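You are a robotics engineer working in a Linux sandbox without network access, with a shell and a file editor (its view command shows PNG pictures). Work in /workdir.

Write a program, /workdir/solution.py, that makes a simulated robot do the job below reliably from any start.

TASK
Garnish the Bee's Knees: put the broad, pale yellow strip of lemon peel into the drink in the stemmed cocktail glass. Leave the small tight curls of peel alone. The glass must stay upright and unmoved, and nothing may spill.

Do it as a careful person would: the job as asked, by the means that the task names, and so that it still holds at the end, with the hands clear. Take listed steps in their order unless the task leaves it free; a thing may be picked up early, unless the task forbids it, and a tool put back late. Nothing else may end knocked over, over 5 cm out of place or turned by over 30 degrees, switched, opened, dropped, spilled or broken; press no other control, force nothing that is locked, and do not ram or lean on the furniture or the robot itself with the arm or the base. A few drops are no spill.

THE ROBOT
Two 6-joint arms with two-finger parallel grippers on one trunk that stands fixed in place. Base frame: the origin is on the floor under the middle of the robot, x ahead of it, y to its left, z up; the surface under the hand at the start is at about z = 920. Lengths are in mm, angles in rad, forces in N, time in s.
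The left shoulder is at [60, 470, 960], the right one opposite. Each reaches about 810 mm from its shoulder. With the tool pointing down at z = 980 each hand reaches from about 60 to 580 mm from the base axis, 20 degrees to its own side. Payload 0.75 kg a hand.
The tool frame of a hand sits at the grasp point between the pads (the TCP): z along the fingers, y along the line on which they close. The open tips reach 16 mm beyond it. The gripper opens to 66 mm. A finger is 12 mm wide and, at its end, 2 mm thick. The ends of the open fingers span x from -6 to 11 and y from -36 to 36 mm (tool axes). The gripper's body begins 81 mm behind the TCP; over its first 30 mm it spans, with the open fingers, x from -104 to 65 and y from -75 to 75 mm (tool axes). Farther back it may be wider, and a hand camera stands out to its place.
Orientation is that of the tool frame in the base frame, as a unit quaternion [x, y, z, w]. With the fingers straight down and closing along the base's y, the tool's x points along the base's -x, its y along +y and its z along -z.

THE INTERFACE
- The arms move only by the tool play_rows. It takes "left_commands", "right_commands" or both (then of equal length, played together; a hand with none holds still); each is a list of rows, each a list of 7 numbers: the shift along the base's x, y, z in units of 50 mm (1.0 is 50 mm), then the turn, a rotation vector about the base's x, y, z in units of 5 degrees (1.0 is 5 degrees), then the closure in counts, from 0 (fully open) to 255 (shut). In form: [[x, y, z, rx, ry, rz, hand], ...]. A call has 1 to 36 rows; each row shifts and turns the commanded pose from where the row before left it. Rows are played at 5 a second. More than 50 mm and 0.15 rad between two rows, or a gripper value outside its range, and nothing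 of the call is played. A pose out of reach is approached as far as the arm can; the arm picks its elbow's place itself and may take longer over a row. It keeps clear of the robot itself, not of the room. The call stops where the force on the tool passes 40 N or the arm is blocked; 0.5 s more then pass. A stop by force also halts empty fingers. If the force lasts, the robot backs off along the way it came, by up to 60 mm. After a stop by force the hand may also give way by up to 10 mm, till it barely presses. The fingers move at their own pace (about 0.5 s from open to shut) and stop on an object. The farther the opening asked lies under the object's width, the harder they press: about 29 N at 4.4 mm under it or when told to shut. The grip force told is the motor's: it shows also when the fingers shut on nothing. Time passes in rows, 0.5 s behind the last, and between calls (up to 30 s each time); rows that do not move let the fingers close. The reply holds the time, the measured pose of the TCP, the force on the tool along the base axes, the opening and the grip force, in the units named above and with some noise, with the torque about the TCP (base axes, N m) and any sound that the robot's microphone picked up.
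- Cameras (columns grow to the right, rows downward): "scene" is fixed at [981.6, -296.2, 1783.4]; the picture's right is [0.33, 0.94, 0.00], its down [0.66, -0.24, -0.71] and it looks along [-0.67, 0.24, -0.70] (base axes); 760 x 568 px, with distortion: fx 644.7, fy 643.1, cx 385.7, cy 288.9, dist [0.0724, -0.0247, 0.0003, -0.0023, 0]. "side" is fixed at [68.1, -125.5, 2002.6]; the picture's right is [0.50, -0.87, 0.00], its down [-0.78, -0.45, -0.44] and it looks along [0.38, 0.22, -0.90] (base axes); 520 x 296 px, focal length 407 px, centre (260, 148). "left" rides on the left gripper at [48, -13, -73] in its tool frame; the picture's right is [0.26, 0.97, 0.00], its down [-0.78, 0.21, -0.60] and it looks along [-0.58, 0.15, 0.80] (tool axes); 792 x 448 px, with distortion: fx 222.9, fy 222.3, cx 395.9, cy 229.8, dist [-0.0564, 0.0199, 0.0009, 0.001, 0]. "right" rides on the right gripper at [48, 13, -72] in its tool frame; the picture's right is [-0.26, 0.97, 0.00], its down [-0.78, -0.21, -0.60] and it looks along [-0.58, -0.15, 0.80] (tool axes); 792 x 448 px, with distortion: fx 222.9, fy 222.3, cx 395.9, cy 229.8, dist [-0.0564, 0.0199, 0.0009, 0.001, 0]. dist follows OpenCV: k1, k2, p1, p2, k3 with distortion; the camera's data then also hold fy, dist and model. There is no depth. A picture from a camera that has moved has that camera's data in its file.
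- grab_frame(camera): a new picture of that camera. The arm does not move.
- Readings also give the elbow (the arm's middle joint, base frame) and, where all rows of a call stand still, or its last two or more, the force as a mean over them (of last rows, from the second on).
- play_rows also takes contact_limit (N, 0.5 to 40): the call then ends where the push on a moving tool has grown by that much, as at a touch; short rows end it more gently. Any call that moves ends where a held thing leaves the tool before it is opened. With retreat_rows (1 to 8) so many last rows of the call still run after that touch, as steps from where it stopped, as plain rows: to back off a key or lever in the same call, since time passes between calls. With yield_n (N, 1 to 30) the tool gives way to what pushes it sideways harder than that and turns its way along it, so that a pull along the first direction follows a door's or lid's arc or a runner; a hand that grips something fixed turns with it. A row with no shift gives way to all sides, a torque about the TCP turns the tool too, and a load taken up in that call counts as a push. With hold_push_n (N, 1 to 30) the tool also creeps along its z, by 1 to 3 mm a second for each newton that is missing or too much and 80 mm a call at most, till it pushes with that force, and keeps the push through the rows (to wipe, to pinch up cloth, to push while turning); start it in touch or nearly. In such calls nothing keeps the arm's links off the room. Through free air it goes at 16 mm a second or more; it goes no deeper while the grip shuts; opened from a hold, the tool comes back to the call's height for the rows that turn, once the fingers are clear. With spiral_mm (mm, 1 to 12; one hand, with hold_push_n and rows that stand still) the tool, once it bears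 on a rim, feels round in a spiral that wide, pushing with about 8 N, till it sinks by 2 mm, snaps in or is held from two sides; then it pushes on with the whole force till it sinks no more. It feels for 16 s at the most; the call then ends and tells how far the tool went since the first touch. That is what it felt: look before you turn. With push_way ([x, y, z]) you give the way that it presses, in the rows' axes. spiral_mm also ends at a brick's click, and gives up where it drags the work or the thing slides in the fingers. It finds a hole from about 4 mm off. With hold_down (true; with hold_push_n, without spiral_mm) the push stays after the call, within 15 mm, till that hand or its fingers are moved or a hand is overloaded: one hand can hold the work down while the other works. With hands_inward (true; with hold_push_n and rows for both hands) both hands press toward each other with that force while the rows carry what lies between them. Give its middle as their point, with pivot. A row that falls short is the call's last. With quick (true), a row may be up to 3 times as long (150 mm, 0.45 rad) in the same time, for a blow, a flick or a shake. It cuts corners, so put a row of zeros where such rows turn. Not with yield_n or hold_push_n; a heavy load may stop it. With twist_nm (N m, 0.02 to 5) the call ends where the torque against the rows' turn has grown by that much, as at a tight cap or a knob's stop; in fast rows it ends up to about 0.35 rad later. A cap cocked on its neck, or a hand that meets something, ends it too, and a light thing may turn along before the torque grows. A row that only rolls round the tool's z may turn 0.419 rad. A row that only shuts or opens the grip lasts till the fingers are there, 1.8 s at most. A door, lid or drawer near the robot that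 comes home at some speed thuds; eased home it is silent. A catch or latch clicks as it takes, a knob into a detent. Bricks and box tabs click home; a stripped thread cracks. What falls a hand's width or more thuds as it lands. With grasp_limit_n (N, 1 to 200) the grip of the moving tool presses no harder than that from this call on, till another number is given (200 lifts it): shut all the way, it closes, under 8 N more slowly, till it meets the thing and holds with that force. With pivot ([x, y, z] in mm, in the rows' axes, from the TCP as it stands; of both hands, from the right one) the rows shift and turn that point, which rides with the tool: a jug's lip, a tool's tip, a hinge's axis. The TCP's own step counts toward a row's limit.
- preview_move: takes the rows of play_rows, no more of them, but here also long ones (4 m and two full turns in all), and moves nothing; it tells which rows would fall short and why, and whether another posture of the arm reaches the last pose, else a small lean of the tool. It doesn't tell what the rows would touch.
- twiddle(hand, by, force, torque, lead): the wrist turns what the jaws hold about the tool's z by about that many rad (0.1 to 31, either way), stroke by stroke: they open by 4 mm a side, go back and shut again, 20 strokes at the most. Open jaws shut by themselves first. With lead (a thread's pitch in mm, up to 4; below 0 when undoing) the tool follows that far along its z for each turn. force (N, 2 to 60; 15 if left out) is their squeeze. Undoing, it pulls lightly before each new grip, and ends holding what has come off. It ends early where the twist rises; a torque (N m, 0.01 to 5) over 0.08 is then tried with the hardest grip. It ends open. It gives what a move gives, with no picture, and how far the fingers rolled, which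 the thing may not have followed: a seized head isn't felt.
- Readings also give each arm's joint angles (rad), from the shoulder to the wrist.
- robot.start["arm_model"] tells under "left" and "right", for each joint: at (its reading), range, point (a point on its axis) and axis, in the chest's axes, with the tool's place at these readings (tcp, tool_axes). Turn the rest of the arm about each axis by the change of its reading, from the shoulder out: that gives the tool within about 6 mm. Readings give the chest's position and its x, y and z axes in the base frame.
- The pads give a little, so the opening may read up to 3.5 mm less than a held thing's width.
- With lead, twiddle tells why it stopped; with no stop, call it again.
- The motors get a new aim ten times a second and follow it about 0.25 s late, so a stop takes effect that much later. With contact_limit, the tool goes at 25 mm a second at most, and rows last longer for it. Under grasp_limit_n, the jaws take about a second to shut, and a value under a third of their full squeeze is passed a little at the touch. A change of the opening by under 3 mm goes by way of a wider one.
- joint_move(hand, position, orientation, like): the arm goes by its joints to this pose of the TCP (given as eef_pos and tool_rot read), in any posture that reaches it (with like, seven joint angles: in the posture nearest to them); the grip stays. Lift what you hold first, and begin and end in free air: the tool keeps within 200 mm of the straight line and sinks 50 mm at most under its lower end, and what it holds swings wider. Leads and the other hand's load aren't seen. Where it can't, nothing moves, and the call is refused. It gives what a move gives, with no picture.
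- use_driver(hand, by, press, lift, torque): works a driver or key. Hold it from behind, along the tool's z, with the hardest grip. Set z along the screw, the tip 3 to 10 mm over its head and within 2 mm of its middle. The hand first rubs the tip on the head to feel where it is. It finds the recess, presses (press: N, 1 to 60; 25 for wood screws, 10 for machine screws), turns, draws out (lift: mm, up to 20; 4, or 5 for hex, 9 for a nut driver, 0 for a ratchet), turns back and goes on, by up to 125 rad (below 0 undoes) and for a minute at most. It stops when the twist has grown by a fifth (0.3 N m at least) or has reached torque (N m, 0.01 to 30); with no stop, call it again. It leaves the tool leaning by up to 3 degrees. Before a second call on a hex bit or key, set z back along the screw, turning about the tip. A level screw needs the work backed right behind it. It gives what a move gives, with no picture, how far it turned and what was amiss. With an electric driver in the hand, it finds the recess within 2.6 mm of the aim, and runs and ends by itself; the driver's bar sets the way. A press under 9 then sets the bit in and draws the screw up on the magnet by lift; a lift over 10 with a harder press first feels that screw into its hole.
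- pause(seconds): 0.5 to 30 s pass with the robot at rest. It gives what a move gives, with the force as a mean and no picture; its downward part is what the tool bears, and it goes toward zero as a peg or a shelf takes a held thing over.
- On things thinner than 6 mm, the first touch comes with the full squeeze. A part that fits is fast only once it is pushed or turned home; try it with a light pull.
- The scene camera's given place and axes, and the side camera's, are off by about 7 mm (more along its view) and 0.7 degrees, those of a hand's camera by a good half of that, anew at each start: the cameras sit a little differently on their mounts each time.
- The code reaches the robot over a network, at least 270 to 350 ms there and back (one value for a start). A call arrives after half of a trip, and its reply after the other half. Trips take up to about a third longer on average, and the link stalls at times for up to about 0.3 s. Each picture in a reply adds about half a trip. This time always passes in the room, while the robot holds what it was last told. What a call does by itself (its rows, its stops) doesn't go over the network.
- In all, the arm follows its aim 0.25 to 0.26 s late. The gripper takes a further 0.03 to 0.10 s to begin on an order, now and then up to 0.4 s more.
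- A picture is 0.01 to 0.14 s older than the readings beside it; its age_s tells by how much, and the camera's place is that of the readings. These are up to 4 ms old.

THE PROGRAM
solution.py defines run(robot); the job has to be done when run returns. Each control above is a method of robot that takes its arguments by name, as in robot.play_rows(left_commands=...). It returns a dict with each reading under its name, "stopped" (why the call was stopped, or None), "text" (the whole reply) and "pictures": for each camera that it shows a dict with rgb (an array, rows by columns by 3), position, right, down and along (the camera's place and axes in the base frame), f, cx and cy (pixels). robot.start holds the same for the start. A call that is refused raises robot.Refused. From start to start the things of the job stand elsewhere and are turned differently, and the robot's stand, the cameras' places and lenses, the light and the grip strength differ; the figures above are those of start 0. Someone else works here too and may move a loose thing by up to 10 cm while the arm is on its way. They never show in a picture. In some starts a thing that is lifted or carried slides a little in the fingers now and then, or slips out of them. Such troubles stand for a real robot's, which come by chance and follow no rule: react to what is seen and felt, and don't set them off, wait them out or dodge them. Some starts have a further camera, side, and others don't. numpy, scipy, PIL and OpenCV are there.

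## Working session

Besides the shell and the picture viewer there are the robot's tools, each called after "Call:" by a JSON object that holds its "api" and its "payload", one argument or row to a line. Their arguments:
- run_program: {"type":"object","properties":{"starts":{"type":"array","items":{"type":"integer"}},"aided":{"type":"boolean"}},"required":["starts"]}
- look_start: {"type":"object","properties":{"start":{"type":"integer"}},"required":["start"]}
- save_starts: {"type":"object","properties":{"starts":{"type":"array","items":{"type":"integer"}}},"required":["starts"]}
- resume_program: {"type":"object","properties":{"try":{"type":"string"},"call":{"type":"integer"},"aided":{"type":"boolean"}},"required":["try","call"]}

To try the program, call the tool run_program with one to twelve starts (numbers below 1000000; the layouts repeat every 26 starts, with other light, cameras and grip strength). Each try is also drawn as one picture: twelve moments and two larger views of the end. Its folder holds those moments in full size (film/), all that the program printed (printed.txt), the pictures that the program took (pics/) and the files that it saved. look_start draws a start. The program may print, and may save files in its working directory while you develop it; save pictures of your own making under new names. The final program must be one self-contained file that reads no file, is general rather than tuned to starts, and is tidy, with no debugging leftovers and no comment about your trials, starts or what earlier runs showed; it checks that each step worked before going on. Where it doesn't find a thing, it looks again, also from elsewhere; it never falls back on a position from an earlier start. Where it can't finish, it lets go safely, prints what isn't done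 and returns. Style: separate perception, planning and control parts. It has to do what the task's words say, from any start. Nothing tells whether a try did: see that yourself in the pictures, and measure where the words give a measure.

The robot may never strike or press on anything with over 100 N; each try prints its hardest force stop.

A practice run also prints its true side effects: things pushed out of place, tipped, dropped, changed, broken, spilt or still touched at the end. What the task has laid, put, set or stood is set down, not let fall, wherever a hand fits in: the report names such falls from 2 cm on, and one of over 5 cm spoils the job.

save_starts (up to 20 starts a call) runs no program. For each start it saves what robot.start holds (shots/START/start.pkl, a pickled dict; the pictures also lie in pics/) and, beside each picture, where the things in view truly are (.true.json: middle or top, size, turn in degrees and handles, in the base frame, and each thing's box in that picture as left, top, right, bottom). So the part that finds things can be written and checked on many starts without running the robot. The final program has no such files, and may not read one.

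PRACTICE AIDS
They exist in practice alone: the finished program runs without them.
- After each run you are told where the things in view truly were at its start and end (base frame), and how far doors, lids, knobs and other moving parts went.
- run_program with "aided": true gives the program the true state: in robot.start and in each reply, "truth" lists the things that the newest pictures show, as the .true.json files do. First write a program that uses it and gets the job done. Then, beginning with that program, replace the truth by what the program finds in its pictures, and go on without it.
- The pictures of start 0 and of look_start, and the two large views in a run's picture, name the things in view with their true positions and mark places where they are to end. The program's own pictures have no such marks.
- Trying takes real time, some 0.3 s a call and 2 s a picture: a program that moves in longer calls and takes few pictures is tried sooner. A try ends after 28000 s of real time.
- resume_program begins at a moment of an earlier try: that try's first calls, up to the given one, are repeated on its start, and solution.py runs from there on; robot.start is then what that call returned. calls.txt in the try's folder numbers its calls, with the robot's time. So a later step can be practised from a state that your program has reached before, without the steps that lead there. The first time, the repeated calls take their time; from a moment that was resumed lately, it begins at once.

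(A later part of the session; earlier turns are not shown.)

View /workdir/v/a.png

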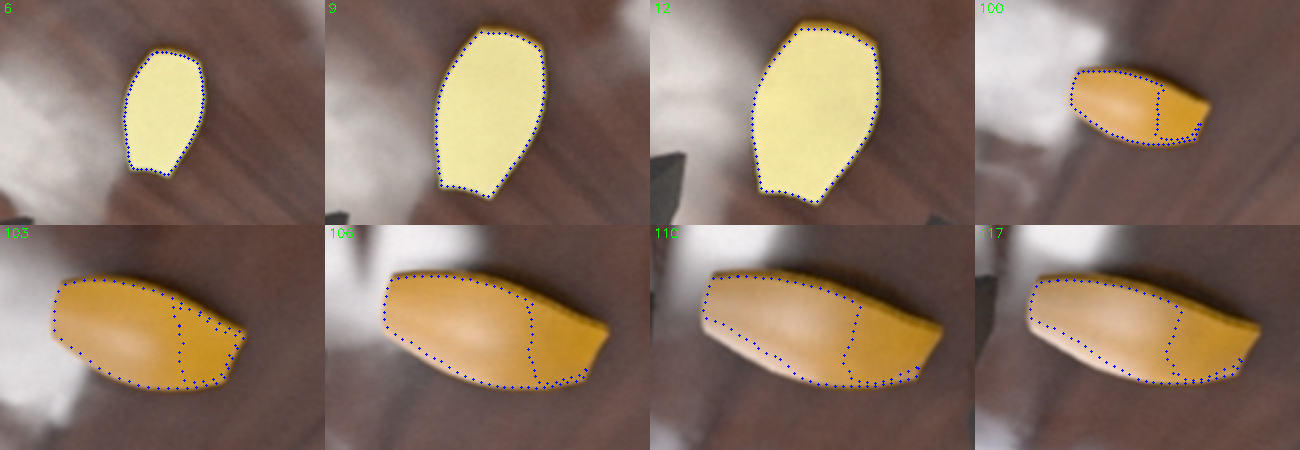

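```bash
cd /workdir && ls && cat mk.sh && cat ed.py && wc -l src/*.py && cat src/00_head.py src/10_perc.py
```

```text
__pycache__
an1.py
base.py
cam.py
crop.py
ed.py
exp1.py
exp10.py
exp11.py
exp12.py
exp2.py
exp3.py
exp4.py
exp5.py
exp6.py
exp7.py
exp8.py
exp9.py
fing.py
g1.py
grid.py
h1.py
hm.py
kin.py
lib1.py
mk.sh
mont.py
mount.py
pics
runs
sd.sh
sheet.py
shots
showlog.py
sl.py
solution.py
src
start0
t1.py
t10.py
t11.py
t12.py
t13.py
t14.py
t15.py
t16.py
t17.py
t18.py
t2.py
t3.py
t4.py
t5.py
t6.py
t7.py
t8.py
t9.py
t_mount.py
t_strip.py
tr.py
tr2.py
v
#!/bin/bash
cd /workdir
if [ "$1" = final ]; then cat src/[0-4]*.py > solution.py; else cat src/[0-4]*.py src/dbg.py $1 > solution.py; fi
python3 -m py_compile solution.py && wc -l solution.py
def sub(f,a,b):
    f='/workdir/src/'+{'H':'00_head.py','V':'10_perc.py','G':'12_glass.py','S':'14_scene.py','P':'20_plan.py','A':'30_arm.py','J':'40_job.py','D':'dbg.py'}[f]
    s=open(f).read();assert s.count(a)==1,(f,s.count(a),a);open(f,'w').write(s.replace(a,b))
  185 src/00_head.py
  254 src/10_perc.py
  127 src/12_glass.py
  115 src/14_scene.py
  229 src/20_plan.py
  139 src/30_arm.py
  232 src/40_job.py
   69 src/dbg.py
 1350 total
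"""Garnish a cocktail: put the broad strip of lemon peel into the drink in the stemmed glass.

Lengths are in mm and angles in rad, in the base frame unless a name says otherwise.
The file has four parts: models, perception, planning and control.
"""

import copy
import itertools
from dataclasses import dataclass

import cv2
import numpy as np
from scipy.optimize import least_squares
from scipy.spatial.transform import Rotation

# ======================================================================================
# Models: the things of the job, the arm and the cameras
# ======================================================================================

UP = np.array([0.0, 0.0, 1.0])
COUNTER_Z = 920.0

# The edge of the strip's face from its widest point: it is barrel-shaped, and one end curls up a little.
HALF_EDGE = np.array([[-17.7, 0.0, -0.55], [-17.55, 2.9, -0.3], [-17.0, 5.8, 0.35], [-13.9, 7.6, 0.25],
                      [-10.8, 8.95, 0.05], [-7.65, 9.9, -0.25], [-4.55, 10.5, -0.5], [-1.4, 10.8, -0.75],
                      [1.7, 10.8, -0.95], [4.8, 10.45, -1.0], [7.95, 9.9, -0.9], [11.05, 9.15, -0.6],
                      [14.15, 8.2, -0.05], [17.3, 7.1, 0.8], [20.4, 5.85, 2.0], [20.05, 2.9, 1.5], [19.9, 0.0, 1.35]])
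STRIP_EDGE = np.vstack([HALF_EDGE, HALF_EDGE[-2:0:-1] * [1, -1, 1]])
STRIP_LENGTH, STRIP_WIDTH = 37.5, 21.5
STRIP_SPREAD = np.array([10.0, 5.2])  # standard deviations of its area, along and across
STRIP_RISE = 4.0  # its face above the surface that it lies on
STRIP_Z = COUNTER_Z + STRIP_RISE

GLASS_HEIGHT, BOWL_DEPTH = 118.0, 48.0
RIM_RADIUS = 43.3
FOOT_RADIUS = 34.0
DRINK_RADIUS, DRINK_BELOW_RIM = 42.3, 11.3
RIM_Z = COUNTER_Z + GLASS_HEIGHT

SHOULDER = {"left": np.array([60.0, 470.0, 960.0]), "right": np.array([60.0, -470.0, 960.0])}
UPPER_ARM = np.array([60.0, 0.0, 300.0])
FOREARM = 300.0
WRIST_TO_TCP = 200.0
TIP = np.array([4.5, 0.0, 16.0])  # the point between the fingertips, in the tool frame
HAND_CAMERA = np.array([48.0, 0.0, -72.0])
FULL_OPENING = 66.0
RELEASE_GAP = 4.0  # by which each finger gives way to let go
LONGEST_STRETCH = 598.0  # from the shoulder to the wrist
JOINT_LOW = np.array([-2.9, -1.7, 0.2, -2.9, 0.2, -2.9])
JOINT_HIGH = np.array([2.9, 1.17, 3.0, 2.9, 2.13, 2.9])


def turn(axis, angle):
    """Rotation matrix about the y or z axis."""
    c, s = np.cos(angle), np.sin(angle)
    if axis == "z":
        return np.array([[c, -s, 0.0], [s, c, 0.0], [0.0, 0.0, 1.0]])
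    return np.array([[c, 0.0, s], [0.0, 1.0, 0.0], [-s, 0.0, c]])


def level(heading):
    """Horizontal unit vector."""
    return np.array([np.cos(heading), np.sin(heading), 0.0])


def wrapped(angle, period=2 * np.pi):
    return (angle + period / 2) % period - period / 2


def apart(a, b):
    """Horizontal distance."""
    return float(np.hypot(a[0] - b[0], a[1] - b[1]))


def bearing(side, point):
    """Heading from a shoulder to a point."""
    offset = point[:2] - SHOULDER[side][:2]
    return float(np.arctan2(offset[1], offset[0]))


def tool_frame(heading, tilt):
    """Tool axes with the fingers leaning from straight down toward a heading, both tips level."""
    return turn("z", heading) @ turn("y", -tilt) @ np.diag([-1.0, 1.0, -1.0])


def wrist_place(tip, frame):
    return tip - frame @ (TIP + WRIST_TO_TCP * UP)


def stretch(side, tip, frame):
    return float(np.linalg.norm(wrist_place(tip, frame) - SHOULDER[side]))


def forward_kinematics(side, q):
    """Tip position and tool axes at six joint angles."""
    upper = turn("z", q[0]) @ turn("y", q[1])
    fore = upper @ turn("y", q[2])
    frame = fore @ turn("z", q[3]) @ turn("y", q[4]) @ turn("z", q[5])
    wrist = SHOULDER[side] + upper @ UPPER_ARM + FOREARM * fore[:, 2]
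    return wrist + frame @ (TIP + WRIST_TO_TCP * UP), frame


def inverse_kinematics(side, tip, frame):
    """Joint angles with the elbow up; a wrist beyond reach is drawn in toward the shoulder."""
    wrist = wrist_place(tip, frame) - SHOULDER[side]
    upper, crank = np.linalg.norm(UPPER_ARM), np.arctan2(UPPER_ARM[0], UPPER_ARM[2])
    span = min(np.linalg.norm(wrist), LONGEST_STRETCH + 4)
    bend = np.arccos((span**2 - upper**2 - FOREARM**2) / (2 * upper * FOREARM))
    waist = np.arctan2(wrist[1], wrist[0])
    lean = np.arctan2(np.hypot(wrist[0], wrist[1]), wrist[2])
    lean -= np.arctan2(FOREARM * np.sin(bend), upper + FOREARM * np.cos(bend))
    hand = (turn("z", waist) @ turn("y", lean + bend)).T @ frame
    return np.array([waist, lean - crank, bend + crank, np.arctan2(hand[1, 2], hand[0, 2]),
                     np.arccos(np.clip(hand[2, 2], -1, 1)), np.arctan2(hand[2, 1], -hand[2, 0])])


def reachable(side, tip, frame, limit=LONGEST_STRETCH):
    if stretch(side, tip, frame) > limit:
        return False
    q = inverse_kinematics(side, tip, frame)
    return bool(np.all(q > JOINT_LOW) and np.all(q < JOINT_HIGH))


def between(start, goal, step, turn_step):
    """Evenly spaced poses from one (tip, frame) to another, without the first."""
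    shift = goal[0] - start[0]
    spin = Rotation.from_matrix(goal[1] @ start[1].T).as_rotvec()
    count = max(1, int(np.ceil(max(np.linalg.norm(shift) / step, np.linalg.norm(spin) / turn_step))))
    return [(start[0] + shift * k / count, Rotation.from_rotvec(spin * k / count).as_matrix() @ start[1])
            for k in range(1, count + 1)]


class View:
    """One picture with its camera. A hand's view also knows the tool's pose (tip, frame)."""

    def __init__(self, picture, tip=None, frame=None):
        self.rgb = np.asarray(picture["rgb"], np.float32)
        self.origin = np.array(picture["position"], float)
        self.axes = np.array([picture["right"], picture["down"], picture["along"]], float)
        self.lens = np.array([[picture["f"], 0.0, picture["cx"]],
                              [0.0, picture.get("fy", picture["f"]), picture["cy"]],
                              [0.0, 0.0, 1.0]])
        self.dist = np.array(picture.get("dist", np.zeros(5)), float)
        self.tip, self.frame = tip, frame

    def project(self, points):
        """Pixels of points; those far outside the field of view get negative ones."""
        local = (np.asarray(points, float) - self.origin) @ self.axes.T
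        depth = np.maximum(local[..., 2], 1e-6)
        x, y = np.clip(local[..., 0] / depth, -9, 9), np.clip(local[..., 1] / depth, -9, 9)
        k1, k2, p1, p2, k3 = self.dist
        r2 = x * x + y * y
        gain = 1 + r2 * (k1 + r2 * (k2 + r2 * k3))
        bent = np.stack([x * gain + 2 * p1 * x * y + p2 * (r2 + 2 * x * x),
                         y * gain + 2 * p2 * x * y + p1 * (r2 + 2 * y * y)], -1)
        pixels = bent * np.diag(self.lens)[:2] + self.lens[:2, 2]
        pixels[r2 > 1.5 * np.sum((self.lens[:2, 2] / self.lens[0, 0]) ** 2)] = -99.0
        return pixels

    def shows(self, pixels, margin=1):
        height, width = self.rgb.shape[:2]
        u, v = pixels[..., 0], pixels[..., 1]
        return (u >= margin) & (u < width - 1 - margin) & (v >= margin) & (v < height - 1 - margin)

    def rays(self, pixels):
        flat = cv2.undistortPoints(np.asarray(pixels, float).reshape(-1, 1, 2), self.lens, self.dist)
        rays = np.c_[flat[:, 0], np.ones(len(flat))] @ self.axes
        return rays / np.linalg.norm(rays, axis=1, keepdims=True)

    def on_plane(self, pixels, z):
        """Where the rays of pixels meet the level plane at height z below the camera."""
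        rays = self.rays(pixels)
        return self.origin + rays * (z - self.origin[2]) / np.minimum(rays[:, 2:], -1e-3)

    def pixels_per_mm(self, point):
        return self.lens[0, 0] / max((point - self.origin) @ self.axes[2], 20.0)

    def skewed(self, skew):
        """A hand's view with the hand turned about its tip by a rotation vector."""
        rotation = Rotation.from_rotvec(skew).as_matrix()
        other = copy.copy(self)
        other.origin = self.tip + rotation @ (self.origin - self.tip)
        other.axes, other.frame = self.axes @ rotation.T, rotation @ self.frame
        return other


# ======================================================================================
# Perception
# ======================================================================================


def sample(image, pixels):
    """Interpolated values of an image at an array of pixels."""
    flat = pixels.reshape(-1, 2).astype(np.float32)
    count = len(flat)
    grid = np.resize(flat, (-(-count // 1024), 1024, 2))
    values = cv2.remap(image, grid, None, cv2.INTER_LINEAR, borderMode=cv2.BORDER_REPLICATE)
    return values.reshape(-1, *image.shape[2:])[:count].reshape(pixels.shape[:-1] + image.shape[2:])


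def lattice(centre, spans, step):
    """Points of a regular grid round a centre, as rows."""
    lines = [c + step * np.arange(-(s // step), s // step + 1) for c, s in zip(centre, spans)]
    return np.stack(np.meshgrid(*lines, indexing="ij"), -1).reshape(-1, len(lines))


def normals(pixels, next_pixels):
    along = next_pixels - pixels
    along /= np.maximum(np.linalg.norm(along, axis=-1, keepdims=True), 1e-9)
    return np.stack([-along[..., 1], along[..., 0]], -1)


def zero_contour(image, zoom=4):
    """The longest outline of an image's positive regions, in fractions of pixels."""
    fine = cv2.resize(image, None, fx=zoom, fy=zoom, interpolation=cv2.INTER_LINEAR)
    contours, _ = cv2.findContours((fine > 0).astype(np.uint8), cv2.RETR_EXTERNAL, cv2.CHAIN_APPROX_NONE)
    return (max(contours, key=len, default=np.zeros((1, 1, 2)))[:, 0] + 0.5) / zoom - 0.5


def climb(score, start, spread):
    """The nearby peak of a function of rows of parameters, by the cross-entropy method."""
    random, covariance = np.random.default_rng(0), np.diag(np.square(spread))
    for _ in range(12):
        trials = random.multivariate_normal(start, covariance, 200)
        best = trials[np.argsort(score(trials))[-25:]]
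        start, covariance = best.mean(axis=0), 0.3 * covariance + 0.9 * np.cov(best.T)
    return start, float(score(start[None])[0])


def yellowness(rgb):
    return np.minimum(rgb[..., 0], rgb[..., 1]) - rgb[..., 2]


def is_yellow(rgb):
    """Pale yellow like the pith or deep orange-yellow like the zest, but not brown like wood."""
    least = np.maximum(0.11 * rgb.max(axis=-1), 1.07 * rgb[..., 0] - 1.2 * rgb[..., 1])
    return yellowness(rgb) > np.maximum(least, 18.0)


# ---- The cameras' true poses ---------------------------------------------------------

# Straight edges of a finger as its camera sees them: from, to (tool frame, y from the pad), samples.
FINGER_EDGES = [((9.4, 0.8, 15.4), (16.7, 19.2, -24.0), 14),
                ((9.4, 0.3, 15.6), (-0.3, 0.0, 16.4), 6),
                ((-0.3, 0.0, 16.4), (-14.1, 3.0, -24.0), 14)]


def camera_seat(view, opening):
    """How far a hand's camera sits from its given place (tool axes), from the fingers' outline."""
    def outline(shift):
        edges = np.vstack([np.add(a, np.linspace(0.1 + shift, 0.9 + shift, n)[:, None] * np.subtract(b, a))
                           for a, b, n in FINGER_EDGES]) + [0.0, opening / 2, 0.0]
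        return view.tip + (np.vstack([edges, edges * [1, -1, 1]]) - TIP) @ view.frame.T

    points = outline(0.0)
    across = normals(view.project(points), view.project(outline(0.01)))
    seat = np.zeros(3)
    for blur, span, step in ((2.0, 16.5, 1.5), (1.0, 2.0, 0.4)):
        image = cv2.GaussianBlur(np.sqrt(view.rgb + 4), (0, 0), blur)
        seats = lattice(seat, [span] * 3, step)
        pixels = view.project(points - (seats @ view.frame.T)[:, None])
        edge = np.linalg.norm(sample(image, pixels + blur * across) - sample(image, pixels - blur * across), axis=-1)
        score = np.mean(edge / (edge + 1.2), axis=1)
        seat = seats[score.argmax()]
    return seat


def squaring_turn(view, room, guess, doubts):
    """The rotation vector that lines a view's straight edges up best with the three axes of the room."""
    grey = np.sqrt(255 * view.rgb.mean(axis=2)).astype(np.uint8)
    ends = cv2.createLineSegmentDetector().detect(grey)[0]
    ends = np.zeros((0, 2, 2)) if ends is None else ends.reshape(-1, 2, 2)
    lengths = np.linalg.norm(ends[:, 0] - ends[:, 1], axis=1)
    ends, lengths = ends[lengths > 14], lengths[lengths > 14]
    if not len(ends):
        return guess
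    first, second = view.rays(ends[:, 0]), view.rays(ends[:, 1])
    planes, middles = (v / np.linalg.norm(v, axis=1, keepdims=True) for v in (np.cross(first, second), first + second))

    def score(turns, slack=0.005):
        axes = Rotation.from_rotvec(-turns).as_matrix() @ room
        slants = np.min(np.abs(planes @ axes) / np.sqrt(1.02 - (middles @ axes) ** 2), axis=2)
        support = np.exp(-0.5 * (slants / np.hypot(slack, 0.25 / lengths)) ** 2) @ np.minimum(lengths, 80.0)
        return support - 25.0 * np.sum(((turns - guess) / doubts) ** 2, axis=1)

    turns = lattice(guess, 2.5 * doubts, 0.02)
    return climb(score, turns[score(turns, 0.015).argmax()], [0.01] * 3)[0]


def room_axes(view):
    """The room's axes in the base frame, from a fixed camera's view."""
    return turn("z", -squaring_turn(view, np.eye(3), np.zeros(3), np.array([0.012, 0.012, 0.3]))[2])


# ---- The strip of peel ---------------------------------------------------------------


@dataclass
class Patch:
    """A yellow patch, measured as if it lay flat at a given height."""

    outline: np.ndarray  # pixels
    centre: np.ndarray
    heading: float  # of its long axis
    spread: np.ndarray
    solidity: float
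    depth_of_colour: float  # 0 is white, 1 is pure yellow
    hue: float  # green over red
    backdrop: float  # share of its surroundings that is yellow, or brighter than itself

    def misfit(self, tolerance):
        """How unlike the broad strip it is; about 1 for the strip itself."""
        size = np.sum((np.log(self.spread / STRIP_SPREAD) / tolerance) ** 2)
        pith = (max(0.87 - self.hue, 0) / 0.04) ** 2 + (2.0 if self.depth_of_colour > 0.62 else 0.0)
        zest = 2.5 + (max(0.3 - self.depth_of_colour, 0) / 0.04) ** 2
        return size + (max(0.95 - self.solidity, 0) / 0.04) ** 2 + min(pith, zest) + 3.0 * self.backdrop


def flat_shape(view, outline, z):
    """Centre, heading, spread and solidity of an outline laid on the plane at height z."""
    flat = view.on_plane(outline, z)[:, :2]
    middle = flat.mean(axis=0)
    polygon = (flat - middle).astype(np.float32)
    m = cv2.moments(polygon)
    area = max(m["m00"], 1e-6)
    spread = np.sqrt(np.maximum(np.linalg.eigvalsh([[m["mu20"], m["mu11"]], [m["mu11"], m["mu02"]]]) / area, 1e-6))
    centre = np.array([middle[0] + m["m10"] / area, middle[1] + m["m01"] / area, z])
    heading = 0.5 * np.arctan2(2 * m["mu11"], m["mu20"] - m["mu02"])
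    return centre, heading, spread[::-1], area / max(cv2.contourArea(cv2.convexHull(polygon)), 1e-6)


def yellow_patches(view, z):
    """All separate yellow patches that lie wholly in a picture."""
    rgb = cv2.GaussianBlur(view.rgb, (0, 0), 0.6)
    mask, yellow, bright = is_yellow(rgb), yellowness(rgb), rgb.max(axis=2)
    count, labels, stats, _ = cv2.connectedComponentsWithStats(mask.astype(np.uint8), connectivity=4)
    pad, patches = 6, []
    for label in range(1, count):
        left, top, width, height, area = stats[label]
        corners = np.array([[left, top], [left + width - 1, top + height - 1]])
        if not 25 <= area <= 12000 or not view.shows(corners).all():
            continue
        x0, y0 = max(left - pad, 0), max(top - pad, 0)
        box = np.s_[y0:top + height + pad, x0:left + width + pad]
        own = (labels[box] == label).astype(np.uint8)
        near = cv2.dilate(own, np.ones((3, 3), np.uint8))
        around = (cv2.dilate(near, np.ones((9, 9), np.uint8)) > 0) & (near == 0)
        strength = np.percentile(yellow[box][own > 0], 65)
        outline = zero_contour(yellow[box] * near - 0.5 * strength, 3) + [x0, y0]
        if len(outline) < 12 or view.rays(outline)[:, 2].max() > -0.1:
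            continue
        own_brightness = np.median(bright[box][own > 0])
        backdrop = np.mean(mask[box][around] | (rgb[box].min(axis=2)[around] > 0.85 * own_brightness))
        red, green, _ = np.median(rgb[box][own > 0], axis=0)
        patches.append(Patch(outline, *flat_shape(view, outline, z), strength / own_brightness, green / red, backdrop))
    return patches


def patch_near(view, expected, radius):
    """The patch of about the strip's size that lies where the strip is expected, or None."""
    patches = [patch for patch in yellow_patches(view, expected[2])
               if apart(patch.centre, expected) < radius and 0.45 < np.prod(patch.spread / STRIP_SPREAD) < 2.6]
    return min(patches, key=lambda patch: patch.misfit(0.3) + apart(patch.centre, expected) / 10, default=None)


@dataclass
class Sighting:
    """The strip's pose, from the outline of its face in one picture."""

    centre: np.ndarray
    heading: float
    miss: float  # mean distance of the outline from the model's


def face_rays(view, patch):
    """Rays to the edge of a patch's face, which leaves out the deeper yellow of its cut sides."""
    corner = np.maximum(patch.outline.min(axis=0) - 4, 0).astype(int)
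    right, bottom = (patch.outline.max(axis=0) + 5).astype(int)
    rgb = view.rgb[corner[1]:bottom, corner[0]:right]
    inside = cv2.fillPoly(np.zeros(rgb.shape[:2], np.uint8), [(patch.outline - corner).round().astype(np.int32)], 1)
    colour = np.median(rgb[inside > 0], axis=0)
    pale = (rgb[..., 2] - 0.77 * colour[2] / colour[1] * rgb[..., 1]) / (0.32 * colour[1])
    bright, yellow = 2.0 * (rgb[..., 1] / colour[1] - 0.72), yellowness(rgb) / yellowness(colour) - 0.5
    outline = zero_contour(np.min([pale, bright, yellow], axis=0)) + corner
    return view.rays(outline[np.linspace(0, len(outline) - 1, 70).astype(int)])


def sight_strip(view, expected, radius):
    """Fit the strip's shape to the patch near its expected place, so that its size tells its distance.

    A patch that is only roughly like the strip is taken to lie at the expected height. None if there is no such patch.
    """
    patch = patch_near(view, expected, radius)
    if not patch:
        return None
    rays, distance = face_rays(view, patch), np.linalg.norm(patch.centre - view.origin)
    along = (patch.centre - view.origin) / distance
    sideways = np.cross(along, view.axes[1]) / np.linalg.norm(np.cross(along, view.axes[1]))

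    def flattened(directions):
        return distance * directions @ np.c_[sideways, np.cross(along, sideways)] / (directions @ along)[:, None]

    def misses(pose, edge):
        attitude = turn("z", pose[3]) @ Rotation.from_rotvec([*pose[4:], 0.0]).as_matrix()
        corners = flattened(pose[:3] + edge @ attitude.T - view.origin)
        sides, offsets = np.roll(corners, -1, axis=0) - corners, flattened(rays)[:, None] - corners
        shares = np.clip(np.sum(offsets * sides, axis=2) / np.sum(sides**2, axis=1), 0.0, 1.0)
        gaps = np.linalg.norm(offsets - shares[..., None] * sides, axis=2)
        outside = sides[:, 0] * offsets[..., 1] - sides[:, 1] * offsets[..., 0]
        nearest = np.arange(len(rays)), gaps.argmin(axis=1)
        return np.r_[gaps[nearest] * np.sign(outside[nearest]), 0.02 * (pose[2] - expected[2]), 50.0 * pose[4:]]

    def fitted(heading, side_up):
        pose = np.r_[patch.centre, heading, 0.0, 0.0]
        for slack in (1.0, 0.2):
            fit = least_squares(misses, pose, loss="soft_l1", f_scale=slack, x_scale=[1.0] * 3 + [0.05] * 3,
                                max_nfev=30, args=(STRIP_EDGE * [1, 1, side_up],))
            pose = fit.x
        return Sighting(pose[:3], pose[3], float(np.mean(np.abs(fit.fun[:len(rays)]))))

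    best = min((fitted(patch.heading + half_turn, side_up) for half_turn in (0.0, np.pi) for side_up in (1, -1)),
               key=lambda sighting: sighting.miss)
    if best.miss < 0.4 and abs(best.centre[2] - expected[2]) < 0.2 * distance:
        return best
    return Sighting(patch.centre, patch.heading, np.inf) if patch.misfit(0.25) < 12.0 else None


def peel_reach(view):
    """How far the peel between the fingertips seems to reach toward the camera's side; it grows as the peel slides."""
    offsets = lattice([0.0, 24.0], [5.0, 20.0], 0.25)
    points = view.tip + offsets @ view.frame[:, [1, 0]].T
    yellow = is_yellow(sample(view.rgb, view.project(points))).reshape(41, -1)
    return 0.25 * float(np.median(np.cumprod(yellow, axis=1).sum(axis=1)))


def peel_in_fingers(view):
    """Whether yellow shows between the fingertips of a hand's view."""
    points = view.tip + lattice([0.0, 0.0, -3.0], [6.0, 7.0, 3.0], 1.0) @ view.frame.T
    return bool(np.mean(is_yellow(sample(view.rgb, view.project(points)))) > 0.15)
```

```bash
cd /workdir && cat src/12_glass.py src/14_scene.py
```

```text
# ---- The glass -----------------------------------------------------------------------

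DIRECTIONS = 16
LEAST_RIM_SCORE = 0.36
LEAST_PEEL_AREA = 60.0


@dataclass
class Rim:
    """The rim of the glass as one picture shows it."""

    centre: np.ndarray
    slope: np.ndarray  # of its plane along x and y; only an error of the camera's pose makes one
    score: float

    @property
    def pose(self):
        return np.r_[self.centre, self.slope][None]


def shifted(image, offset):
    matrix = np.float32([[1, 0, offset[0]], [0, 1, offset[1]]])
    return cv2.warpAffine(image, matrix, image.shape[1::-1], flags=cv2.INTER_LINEAR | cv2.WARP_INVERSE_MAP,
                          borderMode=cv2.BORDER_REPLICATE)


def line_and_edge_maps(view, reach):
    """For each direction, how much each pixel looks like a thin line and like an edge (0 to 1)."""
    grey = np.log(view.rgb.mean(axis=2) + 12)
    lines, edges = [], []
    for angle in np.arange(DIRECTIONS) * np.pi / DIRECTIONS:
        along, across = reach * level(angle), reach * level(angle + np.pi / 2)
        middle = sum(shifted(grey, k * along) for k in range(-2, 3)) / 5
        a, b = shifted(middle, across), shifted(middle, -across)
        lines.append(np.maximum(np.minimum(a, b) - middle, 0.5 * (middle - np.maximum(a, b))).clip(0))
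        edges.append(np.maximum(np.abs(shifted(middle, across / 2) - shifted(middle, -across / 2)), lines[-1]))

    def sharpened(maps, half):
        maps = np.array(maps)
        maps *= (maps / (maps.max(axis=0) + 1e-4)) ** 2
        return maps / (maps + half)

    return sharpened(lines, 0.06), sharpened(edges, 0.1)


def ring_pixels(view, poses, radius, drop, count):
    """Pixels of rings about the glass's axis, for poses given as rows of centre and slope."""
    angles = np.arange(count) * 2 * np.pi / count
    spokes = radius * np.c_[np.cos(angles), np.sin(angles)]
    flat = (poses[:, :2] + drop * poses[:, 3:])[:, None] + spokes
    return view.project(np.dstack([flat, poses[:, 2:3] - drop + poses[:, 3:] @ spokes.T]))


def ring_response(view, maps, pixels):
    """Mean of directed maps along closed rings of pixels."""
    tangent = np.roll(pixels, 1, axis=1) - np.roll(pixels, -1, axis=1)
    direction = np.round(np.arctan2(tangent[..., 1], tangent[..., 0]) * DIRECTIONS / np.pi) % DIRECTIONS
    stacked = np.dstack([pixels[..., 0], pixels[..., 1] + direction * maps.shape[1]])
    return np.mean(sample(maps.reshape(-1, maps.shape[2]), stacked) * view.shows(pixels), axis=1)


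def opacity(view, pose):
    """How much brighter a ring is inside than outside: a white dish is, clear glass is not."""
    grey = np.log(view.rgb.mean(axis=2) + 12)
    inside = sample(grey, np.hstack([ring_pixels(view, pose, r, 0.0, 24) for r in (20.0, 33.0)]))
    outside = sample(grey, ring_pixels(view, pose, RIM_RADIUS + 12, 0.0, 48))
    return float(np.clip(np.percentile(inside, 35) - np.percentile(outside, 65) - 0.2, 0.0, 0.4))


def find_rims(view, guess, spans, depth_doubt, slope_doubt, seeds):
    """Rings that look like the rim with the drink under it, within spans of a guess; the best first.

    seeds tells how many fits to start at the likeliest place, at the next likeliest, and so on.
    """
    step, scale = 3.0, view.pixels_per_mm(guess)
    places = lattice(guess[:2], spans, step)
    places = places[view.shows(view.project(np.c_[places, np.full(len(places), guess[2])]))]
    if not len(places):
        return []
    lines, edges = line_and_edge_maps(view, max(1.4, 2.0 * scale))
    lines = 0.7 * lines + 0.3 * edges
    slack = np.ones((2 * int(np.ceil(0.5 * step * scale)) + 1,) * 2, np.uint8)
    loose = np.array([cv2.blur(cv2.dilate(layer, slack), slack.shape) for layer in lines])

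    def contrast(poses, maps, count):
        return (ring_response(view, maps, ring_pixels(view, poses, RIM_RADIUS, 0.0, count))
                - 0.5 * ring_response(view, maps, ring_pixels(view, poses, RIM_RADIUS + 8, -2.0, count // 2)))

    def score(poses):
        drink = ring_response(view, edges, ring_pixels(view, poses, DRINK_RADIUS, DRINK_BELOW_RIM, 64))
        doubt = ((poses[:, 2] - guess[2]) / depth_doubt) ** 2 + np.sum((poses[:, 3:] / slope_doubt) ** 2, axis=1)
        return contrast(poses, lines, 96) + 0.45 * drink - 0.01 * doubt

    away = level(np.arctan2(*(guess - view.origin)[1::-1]))[:2]
    layers = [np.c_[places, np.tile([z, *(slope * away)], (len(places), 1))]
              for z in lattice([guess[2]], [1.8 * depth_doubt], 6.0)[:, 0]
              for slope in lattice([0.0], [1.6 * slope_doubt], 0.06)[:, 0]]
    poses, rough = np.vstack(layers), np.concatenate([contrast(layer, loose, 32) for layer in layers])
    rims = []
    for count in seeds:
        near = np.linalg.norm(poses[:, :2] - poses[rough.argmax(), :2], axis=1) < 35
        local, rough = np.where(near, rough, -1), np.where(near, -1, rough)
        for _ in range(count):
            seed = poses[local.argmax()]
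            local[np.linalg.norm(poses[:, :3] - seed[:3], axis=1) < 6] = -1
            pose, value = climb(score, seed, [2.0, 2.0, 2.0] + [0.4 * slope_doubt] * 2)
            rims.append(Rim(pose[:3], pose[3:], value - opacity(view, pose[None])))
    return sorted(rims, key=lambda rim: -rim.score)


def agreed_rim(rims, earlier_rims):
    """The fit in the newest picture that the fits in earlier pictures bear out best."""
    def support(rim, others):
        return max(other.score - np.clip(0.012 * (np.linalg.norm(other.centre - rim.centre) - 4), 0.0, 0.12)
                   for other in others)

    return max(rims, key=lambda rim: rim.score + sum(support(rim, others) for others in earlier_rims))


def peel_in_drink(view, rim):
    """Area of yellow that shows through the surface of the drink, in square mm."""
    points = lattice(rim.centre[:2], [DRINK_RADIUS] * 2, 1.0)
    points = points[np.linalg.norm(points - rim.centre[:2], axis=1) < DRINK_RADIUS - 4]
    pixels = view.project(np.c_[points, rim.centre[2] - DRINK_BELOW_RIM + (points - rim.centre[:2]) @ rim.slope])
    return float(np.sum(is_yellow(sample(view.rgb, pixels)) & view.shows(pixels)))


# ---- The whole counter ---------------------------------------------------------------

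WORK_CENTRE, WORK_SPANS = np.array([520.0, 0.0]), np.array([290.0, 620.0])


@dataclass
class Find:
    """A place where the strip or the rim of the glass may be."""

    place: np.ndarray
    merit: float
    heading: float = 0.0


def strip_finds(view):
    tolerance = 0.13 if view.tip is None else 0.2
    return [Find(patch.centre, 10.0 - patch.misfit(tolerance), patch.heading)
            for patch in yellow_patches(view, STRIP_Z)
            if patch.misfit(tolerance) < 10.0 and np.all(np.abs(patch.centre[:2] - WORK_CENTRE) < WORK_SPANS)]


def glass_finds(view):
    if view.tip is None:
        rims = find_rims(view, np.r_[WORK_CENTRE, RIM_Z], WORK_SPANS, 7.0, 0.01, (2, 2, 2, 2))
    else:
        rims = find_rims(view, np.array([WORK_CENTRE[0], view.tip[1], RIM_Z]), (220.0, 260.0), 6.0, 0.015, (3, 3, 3))
    finds = []
    for rim in rims:
        place = view.on_plane(view.project(rim.centre[None]), RIM_Z)[0]
        if rim.score > 0.35 and all(apart(place, find.place) > 40 for find in finds):
            finds.append(Find(place, rim.score - 0.3))
    return finds


def likeliest(finds_of_views, refuted):
    """The find that the views bear out best together, or None. Places that a closer look refuted count less."""
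    finds = list(itertools.chain(*finds_of_views))
    pooled = []
    for find in finds:
        group = [other for other in finds if apart(other.place, find.place) < 45]
        merits = np.array([other.merit for other in group])
        heading = np.angle(merits @ np.exp([2j * other.heading for other in group])) / 2
        discount = 0.4 ** sum(apart(find.place, place) < 45 for place in refuted)
        pooled.append(Find(np.average([other.place for other in group], 0, merits), merits.sum() * discount, heading))
    return max(pooled, key=lambda find: find.merit, default=None)


def has_moved(place, finds_before, finds_now):
    """Whether no fixed camera shows a thing at its place any more, and one shows it somewhere new."""
    elsewhere = False
    for before, now in zip(finds_before, finds_now):
        for old in (find for find in before if apart(find.place, place) < 45):
            if any(apart(find.place, old.place) < 9 for find in now):
                return False
            elsewhere |= any(find.merit > 0.5 * old.merit and apart(find.place, old.place) < 140
                             and all(apart(find.place, other.place) >= 9 for other in before) for find in now)
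    return elsewhere


class Clutter:
    """How high things may stand on the counter: the space that no fixed camera sees as bare."""

    STEP, LAYER, LAYERS = 10.0, 15.0, 21

    def __init__(self, views, strip, glass):
        self.corner = WORK_CENTRE - WORK_SPANS
        shape = (2 * WORK_SPANS // self.STEP + 1).astype(int)
        places = lattice(WORK_CENTRE, WORK_SPANS, self.STEP)
        solid = np.ones((self.LAYERS, len(places)), bool)
        points = np.array([np.c_[places, np.full(len(places), COUNTER_Z + (k + 0.5) * self.LAYER)]
                           for k in range(self.LAYERS)])
        for view in views:
            pixels = view.project(points)
            solid &= (sample(self.busy(view, strip, glass), pixels) > 0) | ~view.shows(pixels)
        self.heights = (COUNTER_Z + self.LAYER * np.cumprod(solid, axis=0).sum(axis=0)).reshape(shape)

    @staticmethod
    def busy(view, strip, glass):
        """Mask of all that has sharp edges, but for the strip and the glass."""
        scale = view.pixels_per_mm(np.r_[WORK_CENTRE, COUNTER_Z])
        image = cv2.GaussianBlur(np.log(view.rgb + 25), (0, 0), 0.8)
        mask = (np.hypot(cv2.Sobel(image, -1, 1, 0), cv2.Sobel(image, -1, 0, 1)).max(axis=2) > 0.6).astype(np.uint8)
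        for patch in yellow_patches(view, STRIP_Z):
            if strip and apart(patch.centre, strip.place) < 35:
                cv2.polylines(mask, [patch.outline.round().astype(np.int32)], True, 0, 9)
        if glass:
            pose = np.r_[glass.place, 0.0, 0.0][None]
            rings = np.vstack([ring_pixels(view, pose, radius + 14, drop, 24)[0] for radius, drop in
                               ((RIM_RADIUS, 0.0), (RIM_RADIUS, 25.0), (FOOT_RADIUS, GLASS_HEIGHT))])
            if rings.min() > -99:
                cv2.fillConvexPoly(mask, cv2.convexHull(rings.round().astype(np.int32)), 0)

        def disc(radius):
            return cv2.getStructuringElement(cv2.MORPH_ELLIPSE, (2 * round(radius * scale) + 1,) * 2)

        return cv2.dilate(cv2.morphologyEx(mask, cv2.MORPH_CLOSE, disc(22)), disc(6))

    def height_at(self, points):
        cells = np.round((points[..., :2] - self.corner) / self.STEP).astype(int)
        inside = np.all((cells >= 0) & (cells < self.heights.shape), axis=-1)
        cells[~inside] = 0
        return np.where(inside, self.heights[cells[..., 0], cells[..., 1]], COUNTER_Z)


@dataclass
class Scene:
    """What is known of the counter; strip and glass are None where they weren't found."""

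    strip: Find
    glass: Find
    clutter: Clutter
    strip_finds: list  # of each view, the fixed ones first
    glass_finds: list
```

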